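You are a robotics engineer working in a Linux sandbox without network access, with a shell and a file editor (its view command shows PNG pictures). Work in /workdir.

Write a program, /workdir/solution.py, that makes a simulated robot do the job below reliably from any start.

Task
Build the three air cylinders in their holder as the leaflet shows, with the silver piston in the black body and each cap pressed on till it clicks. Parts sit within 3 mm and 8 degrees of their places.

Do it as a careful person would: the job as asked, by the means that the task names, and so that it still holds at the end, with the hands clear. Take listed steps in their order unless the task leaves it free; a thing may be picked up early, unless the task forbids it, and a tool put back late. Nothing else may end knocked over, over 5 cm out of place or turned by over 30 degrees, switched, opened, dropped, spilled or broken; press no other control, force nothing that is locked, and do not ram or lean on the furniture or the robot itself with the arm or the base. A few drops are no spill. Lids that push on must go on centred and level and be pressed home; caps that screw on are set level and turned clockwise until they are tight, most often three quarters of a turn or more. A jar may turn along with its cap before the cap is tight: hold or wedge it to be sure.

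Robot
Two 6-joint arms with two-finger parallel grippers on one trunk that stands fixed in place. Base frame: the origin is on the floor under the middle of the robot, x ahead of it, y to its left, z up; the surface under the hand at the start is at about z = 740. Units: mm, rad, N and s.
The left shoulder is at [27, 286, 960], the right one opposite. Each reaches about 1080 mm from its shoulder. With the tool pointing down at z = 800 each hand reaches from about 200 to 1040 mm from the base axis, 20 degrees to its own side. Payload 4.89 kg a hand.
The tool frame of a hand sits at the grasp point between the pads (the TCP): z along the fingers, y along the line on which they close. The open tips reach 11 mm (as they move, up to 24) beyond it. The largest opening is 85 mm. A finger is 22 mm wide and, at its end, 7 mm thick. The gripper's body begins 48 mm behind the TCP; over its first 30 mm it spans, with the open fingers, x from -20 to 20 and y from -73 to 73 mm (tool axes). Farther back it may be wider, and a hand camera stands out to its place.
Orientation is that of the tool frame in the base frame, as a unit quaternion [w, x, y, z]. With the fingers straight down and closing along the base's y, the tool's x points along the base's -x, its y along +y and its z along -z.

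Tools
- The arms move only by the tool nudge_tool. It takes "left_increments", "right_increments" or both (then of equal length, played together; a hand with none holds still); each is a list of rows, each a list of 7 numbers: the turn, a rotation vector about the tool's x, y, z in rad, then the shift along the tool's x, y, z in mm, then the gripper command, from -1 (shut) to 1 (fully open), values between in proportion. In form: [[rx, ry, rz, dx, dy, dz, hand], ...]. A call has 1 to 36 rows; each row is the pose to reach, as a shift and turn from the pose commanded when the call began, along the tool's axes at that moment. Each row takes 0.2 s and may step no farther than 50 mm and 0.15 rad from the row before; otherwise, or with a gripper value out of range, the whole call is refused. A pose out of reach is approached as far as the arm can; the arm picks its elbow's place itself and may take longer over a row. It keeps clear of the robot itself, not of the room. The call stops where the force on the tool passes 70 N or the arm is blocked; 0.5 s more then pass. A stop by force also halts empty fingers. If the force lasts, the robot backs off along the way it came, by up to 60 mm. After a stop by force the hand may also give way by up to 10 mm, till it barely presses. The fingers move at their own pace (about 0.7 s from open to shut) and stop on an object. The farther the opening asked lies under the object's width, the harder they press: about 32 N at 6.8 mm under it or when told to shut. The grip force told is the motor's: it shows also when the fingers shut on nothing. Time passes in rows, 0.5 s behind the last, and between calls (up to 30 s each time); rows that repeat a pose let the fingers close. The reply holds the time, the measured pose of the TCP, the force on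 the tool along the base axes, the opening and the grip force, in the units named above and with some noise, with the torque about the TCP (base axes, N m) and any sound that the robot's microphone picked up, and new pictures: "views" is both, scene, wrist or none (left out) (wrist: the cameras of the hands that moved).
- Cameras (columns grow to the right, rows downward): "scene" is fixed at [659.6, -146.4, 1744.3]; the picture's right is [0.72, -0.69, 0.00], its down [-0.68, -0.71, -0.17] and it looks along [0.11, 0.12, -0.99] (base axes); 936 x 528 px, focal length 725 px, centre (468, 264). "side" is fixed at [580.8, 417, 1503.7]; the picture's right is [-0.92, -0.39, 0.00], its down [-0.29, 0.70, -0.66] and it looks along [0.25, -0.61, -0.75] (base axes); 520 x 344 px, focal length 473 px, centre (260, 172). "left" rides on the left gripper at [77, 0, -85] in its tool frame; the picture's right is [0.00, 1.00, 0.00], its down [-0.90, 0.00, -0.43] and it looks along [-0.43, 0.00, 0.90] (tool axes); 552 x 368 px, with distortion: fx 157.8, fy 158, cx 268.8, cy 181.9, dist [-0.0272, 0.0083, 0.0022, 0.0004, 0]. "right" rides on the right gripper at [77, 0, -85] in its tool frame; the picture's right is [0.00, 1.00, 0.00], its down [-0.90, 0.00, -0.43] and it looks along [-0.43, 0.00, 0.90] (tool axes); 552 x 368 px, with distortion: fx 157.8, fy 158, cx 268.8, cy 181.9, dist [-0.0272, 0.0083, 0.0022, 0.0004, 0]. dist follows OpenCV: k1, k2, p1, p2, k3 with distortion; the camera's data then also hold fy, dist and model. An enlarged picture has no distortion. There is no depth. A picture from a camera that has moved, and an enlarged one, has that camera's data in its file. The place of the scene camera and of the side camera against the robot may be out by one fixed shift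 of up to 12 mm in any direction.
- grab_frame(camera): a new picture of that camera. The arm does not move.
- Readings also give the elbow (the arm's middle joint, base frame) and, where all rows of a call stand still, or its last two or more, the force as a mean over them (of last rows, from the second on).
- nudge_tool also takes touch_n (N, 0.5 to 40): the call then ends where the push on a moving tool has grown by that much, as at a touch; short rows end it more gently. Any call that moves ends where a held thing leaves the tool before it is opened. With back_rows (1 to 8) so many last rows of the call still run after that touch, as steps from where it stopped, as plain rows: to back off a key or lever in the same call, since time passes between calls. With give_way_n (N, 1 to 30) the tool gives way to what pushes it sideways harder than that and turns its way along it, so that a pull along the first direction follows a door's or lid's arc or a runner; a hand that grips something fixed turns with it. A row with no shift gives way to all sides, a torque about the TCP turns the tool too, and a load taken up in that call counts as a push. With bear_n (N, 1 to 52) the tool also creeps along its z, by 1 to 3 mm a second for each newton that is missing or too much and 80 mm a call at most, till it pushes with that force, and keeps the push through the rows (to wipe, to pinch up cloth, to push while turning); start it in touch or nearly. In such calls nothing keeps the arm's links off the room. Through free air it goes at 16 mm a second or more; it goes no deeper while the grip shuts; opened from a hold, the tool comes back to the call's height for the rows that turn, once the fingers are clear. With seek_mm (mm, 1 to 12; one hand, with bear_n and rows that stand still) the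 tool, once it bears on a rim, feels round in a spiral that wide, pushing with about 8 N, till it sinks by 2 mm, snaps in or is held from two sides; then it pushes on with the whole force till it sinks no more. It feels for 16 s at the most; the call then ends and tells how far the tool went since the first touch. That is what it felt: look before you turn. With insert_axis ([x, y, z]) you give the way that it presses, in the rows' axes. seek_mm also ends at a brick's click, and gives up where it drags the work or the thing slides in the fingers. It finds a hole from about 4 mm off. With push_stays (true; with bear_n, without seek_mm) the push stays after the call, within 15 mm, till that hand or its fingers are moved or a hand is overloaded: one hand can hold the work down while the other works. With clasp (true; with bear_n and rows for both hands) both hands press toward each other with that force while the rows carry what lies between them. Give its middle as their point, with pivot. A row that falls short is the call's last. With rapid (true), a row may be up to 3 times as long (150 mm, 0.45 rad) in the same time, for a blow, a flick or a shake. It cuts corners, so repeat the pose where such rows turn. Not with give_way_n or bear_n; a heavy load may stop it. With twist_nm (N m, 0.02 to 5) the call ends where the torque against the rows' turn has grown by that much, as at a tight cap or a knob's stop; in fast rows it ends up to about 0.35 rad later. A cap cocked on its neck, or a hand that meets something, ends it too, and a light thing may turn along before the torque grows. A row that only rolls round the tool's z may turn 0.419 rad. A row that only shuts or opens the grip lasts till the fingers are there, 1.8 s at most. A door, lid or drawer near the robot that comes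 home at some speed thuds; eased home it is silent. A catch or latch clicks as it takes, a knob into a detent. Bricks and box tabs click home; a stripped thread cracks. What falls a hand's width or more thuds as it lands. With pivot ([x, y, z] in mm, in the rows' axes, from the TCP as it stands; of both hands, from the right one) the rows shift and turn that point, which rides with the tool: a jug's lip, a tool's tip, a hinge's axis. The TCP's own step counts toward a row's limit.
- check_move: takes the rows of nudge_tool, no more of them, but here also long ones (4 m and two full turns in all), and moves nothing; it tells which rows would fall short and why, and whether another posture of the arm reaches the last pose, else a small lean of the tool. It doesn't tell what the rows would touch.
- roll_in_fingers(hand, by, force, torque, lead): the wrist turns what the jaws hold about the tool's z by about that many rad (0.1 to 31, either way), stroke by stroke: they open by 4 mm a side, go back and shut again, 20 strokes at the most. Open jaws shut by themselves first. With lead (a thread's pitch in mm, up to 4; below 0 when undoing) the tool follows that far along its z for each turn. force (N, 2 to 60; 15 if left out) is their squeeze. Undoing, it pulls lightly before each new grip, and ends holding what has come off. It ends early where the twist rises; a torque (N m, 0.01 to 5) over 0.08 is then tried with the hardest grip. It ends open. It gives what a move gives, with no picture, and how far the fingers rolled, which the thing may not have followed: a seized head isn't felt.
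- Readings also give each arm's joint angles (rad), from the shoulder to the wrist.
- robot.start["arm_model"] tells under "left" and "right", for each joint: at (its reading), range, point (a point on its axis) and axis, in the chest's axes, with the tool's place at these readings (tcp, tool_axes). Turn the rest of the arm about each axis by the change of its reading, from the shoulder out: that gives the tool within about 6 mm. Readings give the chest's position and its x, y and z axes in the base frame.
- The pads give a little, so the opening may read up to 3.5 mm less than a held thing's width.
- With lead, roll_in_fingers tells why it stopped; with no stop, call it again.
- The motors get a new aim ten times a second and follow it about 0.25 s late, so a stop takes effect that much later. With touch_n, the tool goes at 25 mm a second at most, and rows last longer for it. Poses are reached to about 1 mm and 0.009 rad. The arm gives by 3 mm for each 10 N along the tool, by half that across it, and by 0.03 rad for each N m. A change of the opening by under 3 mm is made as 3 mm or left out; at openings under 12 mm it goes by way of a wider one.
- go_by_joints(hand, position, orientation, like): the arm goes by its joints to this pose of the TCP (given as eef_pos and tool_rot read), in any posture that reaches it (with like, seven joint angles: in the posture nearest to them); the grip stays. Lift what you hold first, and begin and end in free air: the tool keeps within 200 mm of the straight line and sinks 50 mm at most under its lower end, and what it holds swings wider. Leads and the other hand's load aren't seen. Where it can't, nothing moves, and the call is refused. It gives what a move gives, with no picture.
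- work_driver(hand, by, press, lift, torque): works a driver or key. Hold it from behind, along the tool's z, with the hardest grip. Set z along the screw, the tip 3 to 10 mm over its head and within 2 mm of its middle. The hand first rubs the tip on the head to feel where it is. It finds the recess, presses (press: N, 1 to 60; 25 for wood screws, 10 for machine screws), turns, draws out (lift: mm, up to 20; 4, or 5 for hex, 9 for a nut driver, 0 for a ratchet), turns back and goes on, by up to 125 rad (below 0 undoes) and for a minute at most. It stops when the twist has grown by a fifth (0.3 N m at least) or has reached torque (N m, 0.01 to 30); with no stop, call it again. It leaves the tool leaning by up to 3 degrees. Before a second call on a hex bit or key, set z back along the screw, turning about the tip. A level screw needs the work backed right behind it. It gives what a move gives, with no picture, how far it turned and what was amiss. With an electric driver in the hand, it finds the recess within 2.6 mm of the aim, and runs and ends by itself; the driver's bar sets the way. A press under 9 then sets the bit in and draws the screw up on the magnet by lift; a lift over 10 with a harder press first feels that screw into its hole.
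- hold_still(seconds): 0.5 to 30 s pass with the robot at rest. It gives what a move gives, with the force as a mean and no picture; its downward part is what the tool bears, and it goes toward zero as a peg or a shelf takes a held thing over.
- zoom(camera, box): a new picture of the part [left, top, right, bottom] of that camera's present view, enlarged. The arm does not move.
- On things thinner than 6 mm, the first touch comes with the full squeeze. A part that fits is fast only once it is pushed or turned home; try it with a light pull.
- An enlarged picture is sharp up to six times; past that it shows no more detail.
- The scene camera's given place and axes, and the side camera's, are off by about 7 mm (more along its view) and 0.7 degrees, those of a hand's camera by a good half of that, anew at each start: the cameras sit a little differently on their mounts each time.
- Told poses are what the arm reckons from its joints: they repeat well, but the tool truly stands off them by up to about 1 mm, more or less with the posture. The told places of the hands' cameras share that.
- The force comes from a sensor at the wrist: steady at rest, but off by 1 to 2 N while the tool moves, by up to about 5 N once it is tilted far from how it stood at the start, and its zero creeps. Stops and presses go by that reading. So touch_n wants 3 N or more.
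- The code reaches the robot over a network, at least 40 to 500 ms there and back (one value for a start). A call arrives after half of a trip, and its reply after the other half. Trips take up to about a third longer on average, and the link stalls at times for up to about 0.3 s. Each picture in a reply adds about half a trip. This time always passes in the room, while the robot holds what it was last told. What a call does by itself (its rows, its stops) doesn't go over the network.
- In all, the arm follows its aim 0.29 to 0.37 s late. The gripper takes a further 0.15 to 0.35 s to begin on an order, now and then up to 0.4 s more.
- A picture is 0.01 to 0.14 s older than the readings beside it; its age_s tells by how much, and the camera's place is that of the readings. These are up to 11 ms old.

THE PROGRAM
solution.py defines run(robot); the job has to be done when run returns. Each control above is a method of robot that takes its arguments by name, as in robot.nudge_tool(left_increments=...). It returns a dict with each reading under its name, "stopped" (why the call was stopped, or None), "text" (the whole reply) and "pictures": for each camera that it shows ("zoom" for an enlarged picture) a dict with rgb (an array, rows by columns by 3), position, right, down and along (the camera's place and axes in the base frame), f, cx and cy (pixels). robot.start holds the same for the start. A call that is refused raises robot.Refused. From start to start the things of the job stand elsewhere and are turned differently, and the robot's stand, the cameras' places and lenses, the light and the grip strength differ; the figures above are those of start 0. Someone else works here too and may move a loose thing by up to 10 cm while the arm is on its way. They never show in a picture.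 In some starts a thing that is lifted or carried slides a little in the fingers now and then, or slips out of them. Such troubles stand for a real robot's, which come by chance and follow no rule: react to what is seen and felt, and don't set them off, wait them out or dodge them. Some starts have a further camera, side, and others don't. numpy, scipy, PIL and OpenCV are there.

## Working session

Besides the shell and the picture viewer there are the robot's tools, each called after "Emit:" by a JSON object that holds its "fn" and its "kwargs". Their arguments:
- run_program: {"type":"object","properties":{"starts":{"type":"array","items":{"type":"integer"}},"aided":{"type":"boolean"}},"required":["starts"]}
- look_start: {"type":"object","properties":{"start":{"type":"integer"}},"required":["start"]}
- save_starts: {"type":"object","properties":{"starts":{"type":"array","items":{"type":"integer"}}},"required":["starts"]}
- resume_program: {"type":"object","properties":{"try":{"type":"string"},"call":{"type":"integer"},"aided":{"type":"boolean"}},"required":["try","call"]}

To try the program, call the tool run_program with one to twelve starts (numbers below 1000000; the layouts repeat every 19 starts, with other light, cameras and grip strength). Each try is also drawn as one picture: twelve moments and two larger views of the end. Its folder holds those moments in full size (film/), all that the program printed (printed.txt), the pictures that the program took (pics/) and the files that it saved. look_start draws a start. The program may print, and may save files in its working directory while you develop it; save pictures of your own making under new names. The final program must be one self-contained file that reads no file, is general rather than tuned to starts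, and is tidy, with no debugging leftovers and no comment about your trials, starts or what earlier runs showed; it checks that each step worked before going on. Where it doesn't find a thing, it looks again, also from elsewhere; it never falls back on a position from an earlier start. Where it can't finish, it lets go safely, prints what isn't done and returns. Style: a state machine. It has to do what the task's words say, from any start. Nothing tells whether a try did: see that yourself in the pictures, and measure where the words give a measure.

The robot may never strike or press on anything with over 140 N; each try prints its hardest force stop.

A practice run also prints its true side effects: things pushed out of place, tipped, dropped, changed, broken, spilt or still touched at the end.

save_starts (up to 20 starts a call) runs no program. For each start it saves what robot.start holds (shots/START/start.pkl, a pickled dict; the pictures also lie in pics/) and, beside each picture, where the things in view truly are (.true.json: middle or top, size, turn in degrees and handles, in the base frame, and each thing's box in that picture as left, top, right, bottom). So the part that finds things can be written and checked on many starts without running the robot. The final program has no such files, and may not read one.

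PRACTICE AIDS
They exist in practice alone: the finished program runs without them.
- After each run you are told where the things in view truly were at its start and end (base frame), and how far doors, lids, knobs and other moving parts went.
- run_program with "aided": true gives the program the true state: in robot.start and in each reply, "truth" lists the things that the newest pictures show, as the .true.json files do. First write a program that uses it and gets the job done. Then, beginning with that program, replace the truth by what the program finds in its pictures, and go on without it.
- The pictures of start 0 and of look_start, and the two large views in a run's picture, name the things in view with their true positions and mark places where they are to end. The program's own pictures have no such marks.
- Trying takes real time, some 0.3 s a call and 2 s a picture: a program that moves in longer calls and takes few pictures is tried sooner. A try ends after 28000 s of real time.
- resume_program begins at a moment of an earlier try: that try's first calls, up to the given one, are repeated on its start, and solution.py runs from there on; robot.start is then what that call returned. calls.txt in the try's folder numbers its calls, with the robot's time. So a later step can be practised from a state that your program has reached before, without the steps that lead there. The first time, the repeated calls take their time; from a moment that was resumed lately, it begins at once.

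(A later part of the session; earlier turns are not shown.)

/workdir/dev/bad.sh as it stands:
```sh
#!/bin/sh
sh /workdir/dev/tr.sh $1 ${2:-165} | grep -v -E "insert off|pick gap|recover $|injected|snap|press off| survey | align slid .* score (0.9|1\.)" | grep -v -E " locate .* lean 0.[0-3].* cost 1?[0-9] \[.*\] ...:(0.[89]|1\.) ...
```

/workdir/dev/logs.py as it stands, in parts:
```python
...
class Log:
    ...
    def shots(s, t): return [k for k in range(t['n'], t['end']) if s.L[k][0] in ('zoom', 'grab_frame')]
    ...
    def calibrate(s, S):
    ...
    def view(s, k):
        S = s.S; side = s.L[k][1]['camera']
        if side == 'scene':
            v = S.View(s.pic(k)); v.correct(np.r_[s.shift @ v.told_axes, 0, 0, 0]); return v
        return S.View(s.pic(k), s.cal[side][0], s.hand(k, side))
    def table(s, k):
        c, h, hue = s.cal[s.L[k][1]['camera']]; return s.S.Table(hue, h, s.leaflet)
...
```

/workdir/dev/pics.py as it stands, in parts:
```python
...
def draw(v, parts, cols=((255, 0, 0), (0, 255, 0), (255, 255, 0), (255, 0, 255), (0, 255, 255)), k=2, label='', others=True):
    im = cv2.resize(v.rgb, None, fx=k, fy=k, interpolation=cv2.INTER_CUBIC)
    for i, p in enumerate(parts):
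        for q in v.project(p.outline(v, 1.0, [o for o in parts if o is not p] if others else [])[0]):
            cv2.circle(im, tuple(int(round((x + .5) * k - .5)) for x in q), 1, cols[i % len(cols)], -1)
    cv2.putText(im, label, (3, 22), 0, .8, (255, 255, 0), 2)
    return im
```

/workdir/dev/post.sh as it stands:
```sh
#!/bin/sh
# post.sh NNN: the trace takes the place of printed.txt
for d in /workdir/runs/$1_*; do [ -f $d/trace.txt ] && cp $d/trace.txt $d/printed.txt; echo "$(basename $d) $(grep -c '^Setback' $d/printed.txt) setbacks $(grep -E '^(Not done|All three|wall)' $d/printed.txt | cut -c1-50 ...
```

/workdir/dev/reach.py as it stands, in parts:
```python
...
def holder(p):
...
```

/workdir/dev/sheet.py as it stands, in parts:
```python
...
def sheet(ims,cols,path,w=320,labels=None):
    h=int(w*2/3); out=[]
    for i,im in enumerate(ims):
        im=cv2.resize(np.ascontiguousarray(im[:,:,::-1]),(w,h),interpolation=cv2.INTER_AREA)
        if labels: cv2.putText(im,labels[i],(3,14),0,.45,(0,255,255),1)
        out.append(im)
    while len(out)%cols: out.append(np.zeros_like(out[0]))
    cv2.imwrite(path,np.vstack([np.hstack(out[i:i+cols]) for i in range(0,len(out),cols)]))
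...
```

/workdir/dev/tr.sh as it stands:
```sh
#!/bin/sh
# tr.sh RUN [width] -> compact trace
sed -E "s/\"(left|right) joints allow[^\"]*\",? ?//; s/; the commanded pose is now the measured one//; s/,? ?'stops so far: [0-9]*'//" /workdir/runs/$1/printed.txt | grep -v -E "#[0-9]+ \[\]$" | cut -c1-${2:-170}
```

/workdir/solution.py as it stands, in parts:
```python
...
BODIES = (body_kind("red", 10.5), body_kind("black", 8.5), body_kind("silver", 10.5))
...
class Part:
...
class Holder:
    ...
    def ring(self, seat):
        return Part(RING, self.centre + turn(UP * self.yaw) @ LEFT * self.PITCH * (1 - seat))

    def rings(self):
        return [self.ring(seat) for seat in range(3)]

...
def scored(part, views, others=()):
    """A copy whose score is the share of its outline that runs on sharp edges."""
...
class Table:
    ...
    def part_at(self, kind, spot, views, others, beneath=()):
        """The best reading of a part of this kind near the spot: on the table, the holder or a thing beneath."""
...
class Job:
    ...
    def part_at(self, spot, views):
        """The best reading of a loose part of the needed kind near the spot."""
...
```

Emit:
{"fn": "run_program", "kwargs": {"starts": [80,81,82,83,84,85,86,87], "aided": true}}

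```text
start 80: the program ran to its end; ended at 1097 s after 711 calls; force stops 0; side effects: none; picture: runs/019_start80/film.png
truly, at the start (base frame, mm): red cylinder body middle [714.0, -78.0, 752.0], turned 170.0 degrees; black piston middle [806.0, 156.0, 760.0], turned 60.0 degrees; return spring middle [838.0, 116.0, 748.0], turned 25.0 degrees; black cylinder body middle [719.0, 206.0, 752.0], turned 32.0 degrees; silver piston middle [761.0, 113.0, 760.0], turned -180.0 degrees; return spring middle [719.0, 68.0, 748.0], turned 29.0 degrees; silver cylinder body middle [746.0, -294.0, 752.0], turned -135.0 degrees; black piston middle [796.0, -401.0, 760.0], turned 73.0 degrees; return spring middle [624.0, -256.0, 748.0], turned 128.0 degrees; blue cylinder cap middle [762.0, 16.0, 747.0], turned -27.0 degrees; blue cylinder cap middle [730.0, -219.0, 747.0], turned -108.0 degrees; blue cylinder cap middle [911.0, -7.0, 747.0], turned 34.0 degrees
truly, at the end (base frame, mm): red cylinder body middle [840.0, 11.0, 762.0], turned 173.0 degrees; black piston middle [839.0, 11.0, 774.0], turned 52.0 degrees; return spring middle [839.0, -59.0, 768.0], turned 7.0 degrees; black cylinder body middle [839.0, -60.0, 762.0], turned 15.0 degrees; silver piston middle [839.0, -60.0, 774.0], turned 171.0 degrees; return spring middle [840.0, 11.0, 768.0], turned 31.0 degrees; silver cylinder body middle [839.0, -130.0, 762.0], turned -114.0 degrees; black piston middle [839.0, -130.0, 774.0], turned -170.0 degrees; return spring middle [838.0, -130.0, 768.0], turned 156.0 degrees; blue cylinder cap middle [840.0, 11.0, 779.0], turned -29.0 degrees; blue cylinder cap middle [737.0, -270.0, 747.0], turned 128.0 degrees; blue cylinder cap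 middle [839.0, -130.0, 779.0], turned 33.0 degrees

start 81: the program ran to its end; ended at 1119 s after 543 calls; force stops 0; side effects: none; picture: runs/019_start81/film.png
truly, at the start (base frame, mm): red cylinder body middle [764.0, -131.0, 752.0], turned 70.0 degrees; black piston middle [751.0, 92.0, 760.0], turned 32.0 degrees; return spring middle [791.0, 161.0, 748.0], turned 54.0 degrees; black cylinder body middle [810.0, 87.0, 752.0], turned -115.0 degrees; silver piston middle [892.0, 106.0, 760.0], turned 67.0 degrees; return spring middle [774.0, -289.0, 748.0], turned -99.0 degrees; silver cylinder body middle [910.0, -396.0, 752.0], turned -91.0 degrees; black piston middle [687.0, -378.0, 760.0], turned 41.0 degrees; return spring middle [781.0, -74.0, 748.0], turned -51.0 degrees; blue cylinder cap middle [668.0, -61.0, 747.0], turned 50.0 degrees; blue cylinder cap middle [1019.0, -484.0, 747.0], turned 56.0 degrees; blue cylinder cap middle [813.0, 9.0, 747.0], turned 106.0 degrees
truly, at the end (base frame, mm): red cylinder body middle [840.0, -91.0, 762.0], turned 70.0 degrees; black piston middle [839.0, -91.0, 774.0], turned 18.0 degrees; return spring middle [839.0, -160.0, 768.0], turned 29.0 degrees; black cylinder body middle [839.0, -160.0, 762.0], turned -134.0 degrees; silver piston middle [839.0, -160.0, 774.0], turned -81.0 degrees; return spring middle [840.0, -230.0, 768.0], turned 158.0 degrees; silver cylinder body middle [840.0, -229.0, 762.0], turned -53.0 degrees; black piston middle [840.0, -229.0, 774.0], turned 101.0 degrees; return spring middle [839.0, -91.0, 768.0], turned -52.0 degrees; blue cylinder cap middle [840.0, -91.0, 779.0], turned 39.0 degrees; blue cylinder cap middle [840.0, -229.0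, 779.0], turned 73.0 degrees; blue cylinder cap middle [839.0, -160.0, 779.0], turned 131.0 degrees; folded teal t-shirt middle [796.0, 399.0, 792.0], turned -90.0 degrees

start 82: the program ran to its end; ended at 1470 s after 702 calls; force stops 0; side effects: none; picture: runs/019_start82/film.png
truly, at the start (base frame, mm): red cylinder body middle [760.0, -66.0, 752.0], turned -57.0 degrees; black piston middle [795.0, 80.0, 760.0], turned 24.0 degrees; return spring middle [729.0, 231.0, 748.0], turned -84.0 degrees; black cylinder body middle [783.0, 152.0, 752.0], turned 14.0 degrees; silver piston middle [889.0, -86.0, 760.0], turned -166.0 degrees; return spring middle [931.0, -70.0, 748.0], turned 60.0 degrees; silver cylinder body middle [745.0, -144.0, 752.0], turned -31.0 degrees; black piston middle [686.0, -216.0, 760.0], turned 63.0 degrees; return spring middle [665.0, 45.0, 748.0], turned -14.0 degrees; blue cylinder cap middle [892.0, -287.0, 747.0], turned -49.0 degrees; blue cylinder cap middle [685.0, -316.0, 747.0], turned 50.0 degrees; blue cylinder cap middle [634.0, -114.0, 747.0], turned -179.0 degrees
truly, at the end (base frame, mm): red cylinder body middle [839.0, 10.0, 762.0], turned -106.0 degrees; black piston middle [840.0, 10.0, 774.0], turned 19.0 degrees; return spring middle [840.0, 10.0, 768.0], turned -32.0 degrees; black cylinder body middle [840.0, -60.0, 763.0], turned 3.0 degrees; silver piston middle [885.0, -86.0, 752.0], turned -95.0 degrees; return spring middle [839.0, -129.0, 768.0], turned 53.0 degrees; silver cylinder body middle [839.0, -130.0, 762.0], turned 12.0 degrees; black piston middle [839.0, -130.0, 774.0], turned 62.0 degrees; return spring middle [750.0, 29.0, 748.0], turned -14.0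 degrees; blue cylinder cap middle [839.0, -130.0, 779.0], turned 27.0 degrees; blue cylinder cap middle [839.0, 10.0, 779.0], turned 73.0 degrees; blue cylinder cap middle [740.0, -170.0, 747.0], turned 119.0 degrees

start 83: the program ran to its end; ended at 1462 s after 781 calls; force stops 0; side effects: none; picture: runs/019_start83/film.png
truly, at the start (base frame, mm): red cylinder body middle [899.0, 103.0, 752.0], turned -99.0 degrees; black piston middle [777.0, 36.0, 760.0], turned 41.0 degrees; return spring middle [920.0, 247.0, 748.0], turned -43.0 degrees; black cylinder body middle [845.0, 227.0, 752.0], turned -35.0 degrees; silver piston middle [896.0, 154.0, 760.0], turned 159.0 degrees; return spring middle [679.0, -75.0, 748.0], turned -22.0 degrees; silver cylinder body middle [742.0, 156.0, 752.0], turned -33.0 degrees; black piston middle [666.0, -247.0, 760.0], turned 97.0 degrees; return spring middle [777.0, -1.0, 748.0], turned 89.0 degrees; blue cylinder cap middle [663.0, 129.0, 747.0], turned 155.0 degrees; blue cylinder cap middle [782.0, -168.0, 747.0], turned 155.0 degrees; blue cylinder cap middle [935.0, 40.0, 747.0], turned 103.0 degrees; folded teal t-shirt middle [796.0, 549.0, 792.0], turned -90.0 degrees; folded teal t-shirt middle [804.0, 549.0, 771.0], turned -89.0 degrees; folded teal t-shirt middle [792.0, 554.0, 750.0], turned -91.0 degrees
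truly, at the end (base frame, mm): red cylinder body middle [840.0, 60.0, 762.0], turned 55.0 degrees; black piston middle [840.0, -80.0, 774.0], turned -87.0 degrees; return spring middle [841.0, 60.0, 768.0], turned -83.0 degrees; black cylinder body middle [839.0, -11.0, 762.0], turned -49.0 degrees; silver piston middle [839.0, -11.0, 774.0], turned 135.0 degrees; return spring middle [839.0, -11.0, 768.0], turned -11.0 degrees; silver cylinder body middle [841.0, -80.0, 762.0], turned -44.0 degrees; black piston middle [840.0, 60.0, 774.0], turned 120.0 degrees; return spring middle [840.0, -80.0, 768.0], turned 65.0 degrees; blue cylinder cap middle [772.0, 145.0, 747.0], turned -23.0 degrees; blue cylinder cap middle [839.0, -11.0, 779.0], turned 176.0 degrees; blue cylinder cap middle [841.0, -80.0, 779.0], turned 131.0 degrees

start 84: the program ran to its end; ended at 1044 s after 624 calls; force stops 0; side effects: none; picture: runs/019_start84/film.png
truly, at the start (base frame, mm): red cylinder body middle [769.0, 12.0, 752.0], turned 91.0 degrees; black piston middle [631.0, -66.0, 760.0], turned -112.0 degrees; return spring middle [774.0, -285.0, 748.0], turned 138.0 degrees; black cylinder body middle [702.0, -126.0, 752.0], turned 76.0 degrees; silver piston middle [637.0, -17.0, 760.0], turned -100.0 degrees; return spring middle [855.0, -337.0, 748.0], turned 149.0 degrees; silver cylinder body middle [766.0, -56.0, 752.0], turned 71.0 degrees; black piston middle [917.0, -289.0, 760.0], turned -103.0 degrees; return spring middle [725.0, -192.0, 748.0], turned 65.0 degrees; blue cylinder cap middle [1008.0, 96.0, 747.0], turned 29.0 degrees; blue cylinder cap middle [799.0, -381.0, 747.0], turned 8.0 degrees; blue cylinder cap middle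 [708.0, -357.0, 747.0], turned -136.0 degrees; folded teal t-shirt middle [796.0, 399.0, 792.0], turned -90.0 degrees; folded teal t-shirt middle [804.0, 399.0, 771.0], turned -89.0 degrees; leaflet middle [1064.0, -169.0, 873.0], turned -89.0 degrees; folded teal t-shirt middle [792.0, 404.0, 750.0], turned -91.0 degrees
truly, at the end (base frame, mm): red cylinder body middle [840.0, -91.0, 762.0], turned 144.0 degrees; black piston middle [840.0, -230.0, 774.0], turned -106.0 degrees; return spring middle [840.0, -230.0, 768.0], turned -20.0 degrees; black cylinder body middle [840.0, -160.0, 762.0], turned 70.0 degrees; silver piston middle [840.0, -160.0, 774.0], turned -116.0 degrees; return spring middle [840.0, -160.0, 768.0], turned 164.0 degrees; silver cylinder body middle [840.0, -230.0, 762.0], turned 58.0 degrees; black piston middle [839.0, -91.0, 774.0], turned -88.0 degrees; return spring middle [839.0, -91.0, 768.0], turned 64.0 degrees; blue cylinder cap middle [840.0, -230.0, 779.0], turned 25.0 degrees; blue cylinder cap middle [840.0, -91.0, 779.0], turned 28.0 degrees; blue cylinder cap middle [768.0, -163.0, 747.0], turned 87.0 degrees; folded teal t-shirt middle [796.0, 399.0, 792.0], turned -90.0 degrees

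start 85: the program ran to its end; ended at 923 s after 493 calls; force stops 0; side effects: none; picture: runs/019_start85/film.png
truly, at the start (base frame, mm): red cylinder body middle [951.0, 249.0, 752.0], turned 99.0 degrees; black piston middle [788.0, 185.0, 760.0], turned -91.0 degrees; return spring middle [763.0, 70.0, 748.0], turned -50.0 degrees; black cylinder body middle [683.0, -44.0, 752.0], turned -12.0 degrees; silver piston middle [1004.0, 181.0, 760.0], turned 4.0 degrees; return spring middle [795.0, -361.0, 748.0], turned -15.0 degrees; silver cylinder body middle [907.0, -186.0, 752.0], turned -170.0 degrees; black piston middle [839.0, 103.0, 760.0], turned -71.0 degrees; return spring middle [842.0, -320.0, 748.0], turned 48.0 degrees; blue cylinder cap middle [790.0, -208.0, 747.0], turned -75.0 degrees; blue cylinder cap middle [704.0, -110.0, 747.0], turned -29.0 degrees; blue cylinder cap middle [659.0, -226.0, 747.0], turned -74.0 degrees; folded teal t-shirt middle [796.0, 499.0, 792.0], turned -90.0 degrees; folded teal t-shirt middle [803.0, 499.0, 771.0], turned -89.0 degrees; folded teal t-shirt middle [791.0, 504.0, 750.0], turned -91.0 degrees
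truly, at the end (base frame, mm): red cylinder body middle [840.0, 10.0, 762.0], turned 83.0 degrees; black piston middle [840.0, -130.0, 774.0], turned -126.0 degrees; return spring middle [840.0, 11.0, 768.0], turned -51.0 degrees; black cylinder body middle [840.0, -59.0, 762.0], turned -19.0 degrees; silver piston middle [840.0, -59.0, 774.0], turned 55.0 degrees; return spring middle [840.0, -59.0, 768.0], turned 2.0 degrees; silver cylinder body middle [840.0, -130.0, 762.0], turned -166.0 degrees; black piston middle [840.0, 10.0, 774.0], turned -75.0 degrees; return spring middle [840.0, -130.0, 768.0], turned 129.0 degrees; blue cylinder cap middle [840.0, 10.0, 779.0], turned -62.0 degrees; blue cylinder cap middle [840.0, -59.0, 779.0], turned -79.0 degrees; blue cylinder cap middle [840.0, -130.0, 779.0], turned -69.0 degrees

start 86: the program ran to its end; ended at 1051 s after 671 calls; force stops 0; side effects: none; picture: runs/019_start86/film.png
truly, at the start (base frame, mm): red cylinder body middle [928.0, 10.0, 752.0], turned -65.0 degrees; black piston middle [773.0, 101.0, 760.0], turned -153.0 degrees; return spring middle [892.0, -63.0, 748.0], turned -125.0 degrees; black cylinder body middle [720.0, 23.0, 752.0], turned -3.0 degrees; silver piston middle [887.0, 111.0, 760.0], turned 82.0 degrees; return spring middle [918.0, -413.0, 748.0], turned 143.0 degrees; silver cylinder body middle [901.0, -206.0, 752.0], turned -70.0 degrees; black piston middle [663.0, -219.0, 760.0], turned -168.0 degrees; return spring middle [929.0, -42.0, 748.0], turned 177.0 degrees; blue cylinder cap middle [691.0, -47.0, 747.0], turned 8.0 degrees; blue cylinder cap middle [906.0, -275.0, 747.0], turned 129.0 degrees; blue cylinder cap middle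 [776.0, -107.0, 747.0], turned 175.0 degrees; folded teal t-shirt middle [796.0, 449.0, 792.0], turned -90.0 degrees; folded teal t-shirt middle [804.0, 449.0, 771.0], turned -89.0 degrees
truly, at the end (base frame, mm): red cylinder body middle [840.0, -40.0, 762.0], turned -27.0 degrees; black piston middle [840.0, -180.0, 774.0], turned -173.0 degrees; return spring middle [840.0, -110.0, 768.0], turned -104.0 degrees; black cylinder body middle [840.0, -110.0, 762.0], turned -15.0 degrees; silver piston middle [840.0, -110.0, 774.0], turned 69.0 degrees; return spring middle [840.0, -40.0, 768.0], turned -176.0 degrees; silver cylinder body middle [840.0, -180.0, 762.0], turned -67.0 degrees; black piston middle [840.0, -40.0, 774.0], turned -159.0 degrees; return spring middle [841.0, -180.0, 768.0], turned 20.0 degrees; blue cylinder cap middle [840.0, -40.0, 779.0], turned 6.0 degrees; blue cylinder cap middle [840.0, -110.0, 779.0], turned 142.0 degrees; blue cylinder cap middle [757.0, -92.0, 747.0], turned -28.0 degrees

start 87: the program ran to its end; ended at 1342 s after 796 calls; force stops 0; side effects: none; picture: runs/019_start87/film.png
truly, at the start (base frame, mm): red cylinder body middle [753.0, -29.0, 752.0], turned -22.0 degrees; black piston middle [910.0, -246.0, 760.0], turned 27.0 degrees; return spring middle [834.0, 10.0, 748.0], turned -15.0 degrees; black cylinder body middle [900.0, -20.0, 752.0], turned 170.0 degrees; silver piston middle [702.0, 53.0, 760.0], turned 58.0 degrees; return spring middle [725.0, -210.0, 748.0], turned 43.0 degrees; silver cylinder body middle [805.0, -349.0, 752.0], turned -98.0 degrees; black piston middle [747.0, -173.0, 760.0], turned -95.0 degrees; return spring middle [752.0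, -336.0, 748.0], turned 117.0 degrees; blue cylinder cap middle [720.0, 101.0, 747.0], turned -90.0 degrees; blue cylinder cap middle [1007.0, -411.0, 747.0], turned -77.0 degrees; blue cylinder cap middle [676.0, -219.0, 747.0], turned 169.0 degrees; folded teal t-shirt middle [796.0, 399.0, 792.0], turned -90.0 degrees; folded teal t-shirt middle [803.0, 399.0, 771.0], turned -89.0 degrees; folded teal t-shirt middle [791.0, 404.0, 750.0], turned -91.0 degrees
truly, at the end (base frame, mm): red cylinder body middle [839.0, -90.0, 762.0], turned 17.0 degrees; black piston middle [840.0, -231.0, 774.0], turned 30.0 degrees; return spring middle [840.0, -160.0, 768.0], turned -15.0 degrees; black cylinder body middle [840.0, -160.0, 762.0], turned 51.0 degrees; silver piston middle [839.0, -160.0, 774.0], turned -92.0 degrees; return spring middle [840.0, -90.0, 768.0], turned 57.0 degrees; silver cylinder body middle [840.0, -231.0, 762.0], turned 37.0 degrees; black piston middle [840.0, -90.0, 774.0], turned -91.0 degrees; return spring middle [840.0, -230.0, 768.0], turned 33.0 degrees; blue cylinder cap middle [721.0, 128.0, 747.0], turned 40.0 degrees; blue cylinder cap middle [840.0, -231.0, 779.0], turned -61.0 degrees; blue cylinder cap middle [840.0, -160.0, 779.0], turned 169.0 degrees; folded teal t-shirt middle [796.0, 399.0, 792.0], turned -90.0 degrees
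```

```bash
cd /workdir/dev; sh post.sh 019; for s in 80 84; do echo == $s; sh bad.sh 019_start$s 170 | grep -v '^$' | sed -n '/INJECT drop of cap/,$p' | head -12; done
```

```text
019_start80 19 setbacks Not done: cap of the middle cylinder. wall 2489 cpu 360 
019_start81 9 setbacks All three cylinders are built, and each cap clicke wall 2206 cpu 310 
019_start82 10 setbacks Not done: silver piston of the middle cylinder. Not done: spring of the middle cylinder. Not done: cap of the middle cylinder. wall 3325 cpu 624 
019_start83 22 setbacks Not done: cap of the left cylinder. wall 2900 cpu 472 
019_start84 17 setbacks Not done: cap of the middle cylinder. wall 2161 cpu 347 
019_start85 5 setbacks All three cylinders are built, and each cap clicke wall 1952 cpu 224 
019_start86 17 setbacks Not done: cap of the right cylinder. wall 2382 cpu 354 
019_start87 20 setbacks Not done: cap of the left cylinder. wall 2639 cpu 435 
== 80
      INJECT drop of cap row 1 near [ 729. -219.  814.] lean 0.0
  721 #420 cap1 locate 
      truth [([840, 11, 779], 0, -29), ([737, -270, 747], 180, 128), ([911, -7, 747], 0, 34)]
Setback in locate: the cap is out of reach
  750 #441 cap1 locate 
      truth [([840, 11, 779], 0, -29), ([737, -270, 747], 180, 128), ([911, -7, 747], 0, 34)]
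Setback in locate: the cap is out of reach
  778 #462 cap1 locate 
      truth [([840, 11, 779], 0, -29), ([737, -270, 747], 180, 128), ([911, -7, 747], 0, 34)]
Setback in locate: the cap is out of reach
  806 #483 cap1 locate 
      truth [([840, 11, 779], 0, -29), ([737, -270, 747], 180, 128), ([911, -7, 747], 0, 34)]
== 84
      INJECT drop of cap row 6 near [ 766. -270.  836.] lean -0.0
  649 #377 cap1 locate 
      truth [([1008, 96, 747], 0, 29), ([840, -91, 779], 0, 28), ([768, -163, 747], 180, 87)]
Setback in locate: the cap is out of reach
  679 #397 cap1 locate 
      truth [([1008, 96, 747], 0, 29), ([840, -91, 779], 0, 28), ([768, -163, 747], 180, 87)]
Setback in locate: the cap is out of reach
  709 #417 cap1 locate 
      truth [([1008, 96, 747], 0, 29), ([840, -91, 779], 0, 28), ([768, -163, 747], 180, 87)]
Setback in locate: the cap is out of reach
  738 #437 cap1 locate 
      truth [([1008, 96, 747], 0, 29), ([840, -91, 779], 0, 28), ([768, -163, 747], 180, 87)]
```

```bash
cd /workdir/dev; sh bad.sh 019_start82 150 | grep -v '^$' | sed -n '/INJECT drop of silver piston/,$p' | cut -c1-150 | head -24; sh tr.sh 019_start82 100 | grep -A3 -B3 "INJECT drop of silver piston"
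```

```text
      INJECT drop of silver piston row 4 near [856. -68. 857.] lean -0.0
  435 #248 silver piston1 locate right lean 0.00 yaw -0.01 cost 8 [888. -87. 750.] uth:0.00 -> CHOOSE
      truth [([885, -86, 752], 113, -95)]
  446 #252 silver piston1 locate right lean 0.20 yaw 0.38 cost 12 [940. -70. 760.] spi:0.50 -> CHOOSE
      truth [([885, -86, 752], 113, -95)]
  453 #256 silver piston1 search cca:0.96 cca:0.94 cca:0.86 ssp:1.03 ssp:0.97 bpi:0.79 ssp:0.89 bpi:0.44 spi:0.41 | strays [888. -87.]
  490 #267 silver piston1 locate left lean 0.40 yaw -0.11 cost 42 [992.  56. 760.] spi:0.53 -> CHOOSE
      truth [([885, -86, 752], 113, -95)]
  501 #271 silver piston1 search cca:0.96 cca:0.94 cca:0.94 ssp:0.97 bpi:0.86 ssp:0.89 spi/110:0.67 bpi:0.44 spi:0.42 | strays [888. -87.]
  537 #279 silver piston1 locate right lean 0.00 yaw 0.66 cost 2 [663.  49. 760.] spi:0.47 -> CHOOSE
      truth [([885, -86, 752], 113, -95)]
  551 #284 silver piston1 search cca:0.96 cca:0.94 cca:0.94 ssp:1.07 ssp:1.02 bpi:0.86 spi/110:0.67 ssp:0.66 spi:0.49 bpi:0.44 | strays [888. -87.]
  601 #299 silver piston1 locate left lean 0.00 yaw -0.04 cost 204 [734. 242. 780.] spi/170:0.75 -> CHOOSE
      truth [([885, -86, 752], 113, -95)]
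  609 #303 silver piston1 search cca:0.94 cca:0.91 cca:0.89 ssp:1.07 ssp:1.02 ssp:0.84 spi/110:0.67 bpi:0.60 spi:0.49 bpi:0.44 | strays [888. -87.]
Setback in choose: no silver piston is within sight and reach
  676 #336 silver piston1 locate right lean 0.00 yaw -0.56 cost 61 [886. -84. 747.] spi/110:0.67 off 8 -> CHOOSE
      truth [([885, -86, 752], 113, -95)]
  689 #340 silver piston1 search cca:0.96 cca:0.94 cca:0.85 ssp:1.10 ssp:0.94 bpi:0.79 ssp:0.87 bpi:0.44 spi:0.41 | strays 
  714 #350 silver piston1 locate right lean 0.15 yaw 0.33 cost 26 [ 992. -355.  760.] spi:0.47 -> CHOOSE
      truth [([885, -86, 752], 113, -95)]
  722 #354 silver piston1 search cca:0.94 cca:0.93 cca:0.85 ssp:1.10 ssp:0.94 bpi:0.79 ssp:0.87 bpi:0.44 spi:0.41 | strays 
  762 #364 silver piston1 locate right lean 0.20 yaw 0.49 cost 5 [921. -73. 764.] spi/21:0.69 -> CHOOSE
      truth [([885, -86, 752], 113, -95)]
  380 #212 black piston0 verify [839.2  10.5] 0.87
  384 #213 silver piston1 locate right lean 0.00 yaw 0.38 cost 0 [888. -85. 760.] spi:0.87 -> PICK
  396 #217 silver piston1 pick gap 10.0
      INJECT drop of silver piston row 4 near [856. -68. 857.] lean -0.0
Setback in align: injected
  410 #223 silver piston1 recover 
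  414 #231 silver piston1 survey cca:0.96 cca:0.94 cca:0.86 ssp:1.03 ssp:0.97 bpi:0.79 ssp:0.89 bpi:
```

```bash
cd /workdir/dev; cat > q12.py <<'EOF'
from logs import *
import solution as S
np.set_printoptions(suppress=True,precision=1)
g=Log('019_start82').calibrate(S); ims=[]
others=[*g.holder.rings(),*(S.Part(S.BODIES[i],g.holder.ring(i).foot) for i in range(3))]
for n in (248,336):
    t=[t for t in g.T if t['n']==n][0]; ks=g.shots(t); vs=[g.view(k) for k in ks]; T=g.table(ks[0])
    p=T.part_at(S.SILVER_PISTON,np.array([888,-87,750.]),vs,others); print(p.centre,np.degrees(p.tilt),p.axis,p.score,S.scored(p,vs,others).score)
    ims+=[draw(v,[p])[200:560,300:800] for v in vs]+[cv2.resize(v.rgb,None,fx=2,fy=2)[200:560,300:800] for v in vs]
sheet(ims,'a',4,390)
EOF
python q12.py
```

```text
[885.7 -86.9 751.5] 102.58790159077984 [ 0.8 -0.6 -0.2] 0.5493996202686668 0.5493996202686668
[880.  -84.2 761.3] 110.97241548507377 [ 0.8 -0.5 -0.4] 0.47731809598249064 0.47731809598249064
```

View /workdir/out/a.png

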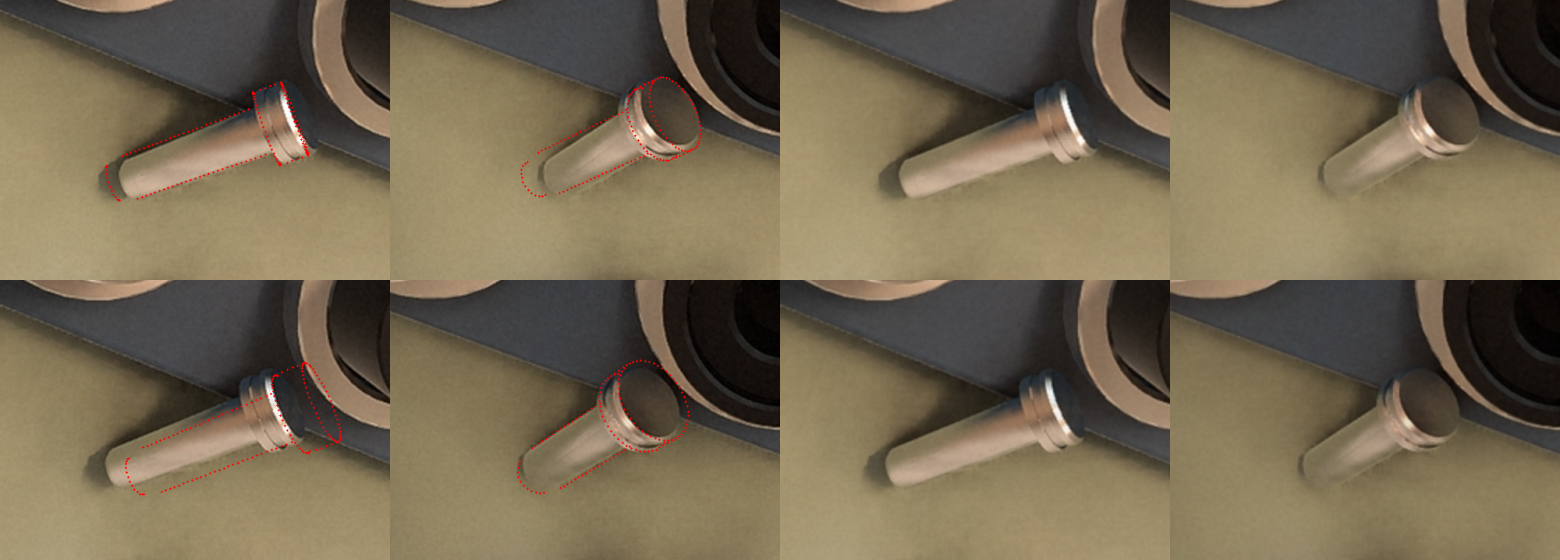

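```bash
cd /workdir; wc -l src/*.py; ls dev; cat dev/build.sh
```

```text
  721 src/a_vision.py
  238 src/b_arm.py
  693 src/c_job.py
 1652 total
a1.py
bad.sh
base.py
build.sh
cal0.py
core1.py
d1.py
d2.py
e1.py
e2.py
ed.py
feat.py
inject.py
lay.py
lf.py
logs.py
mkresume.py
mock.py
mock0.py
mont.py
ortho.py
p1.py
pics.py
post.sh
prof.py
q1.py
q10.py
q11.py
q12.py
q2.py
q3.py
q4.py
q5.py
q6.py
q7.py
q8.py
q9.py
quiet.py
reach.py
resume.py
s1.py
s2.py
s3.py
s4.py
s5.py
s6.py
s7.py
s8.py
sheet.py
t1.py
t2.py
t3.py
t4.py
t5.py
tr.sh
vis.py
wrap.py
#!/bin/sh
# build.sh [extra files...] -> solution.py
cd /workdir; cat src/a_vision.py src/b_arm.py src/c_job.py "$@" > solution.py
```

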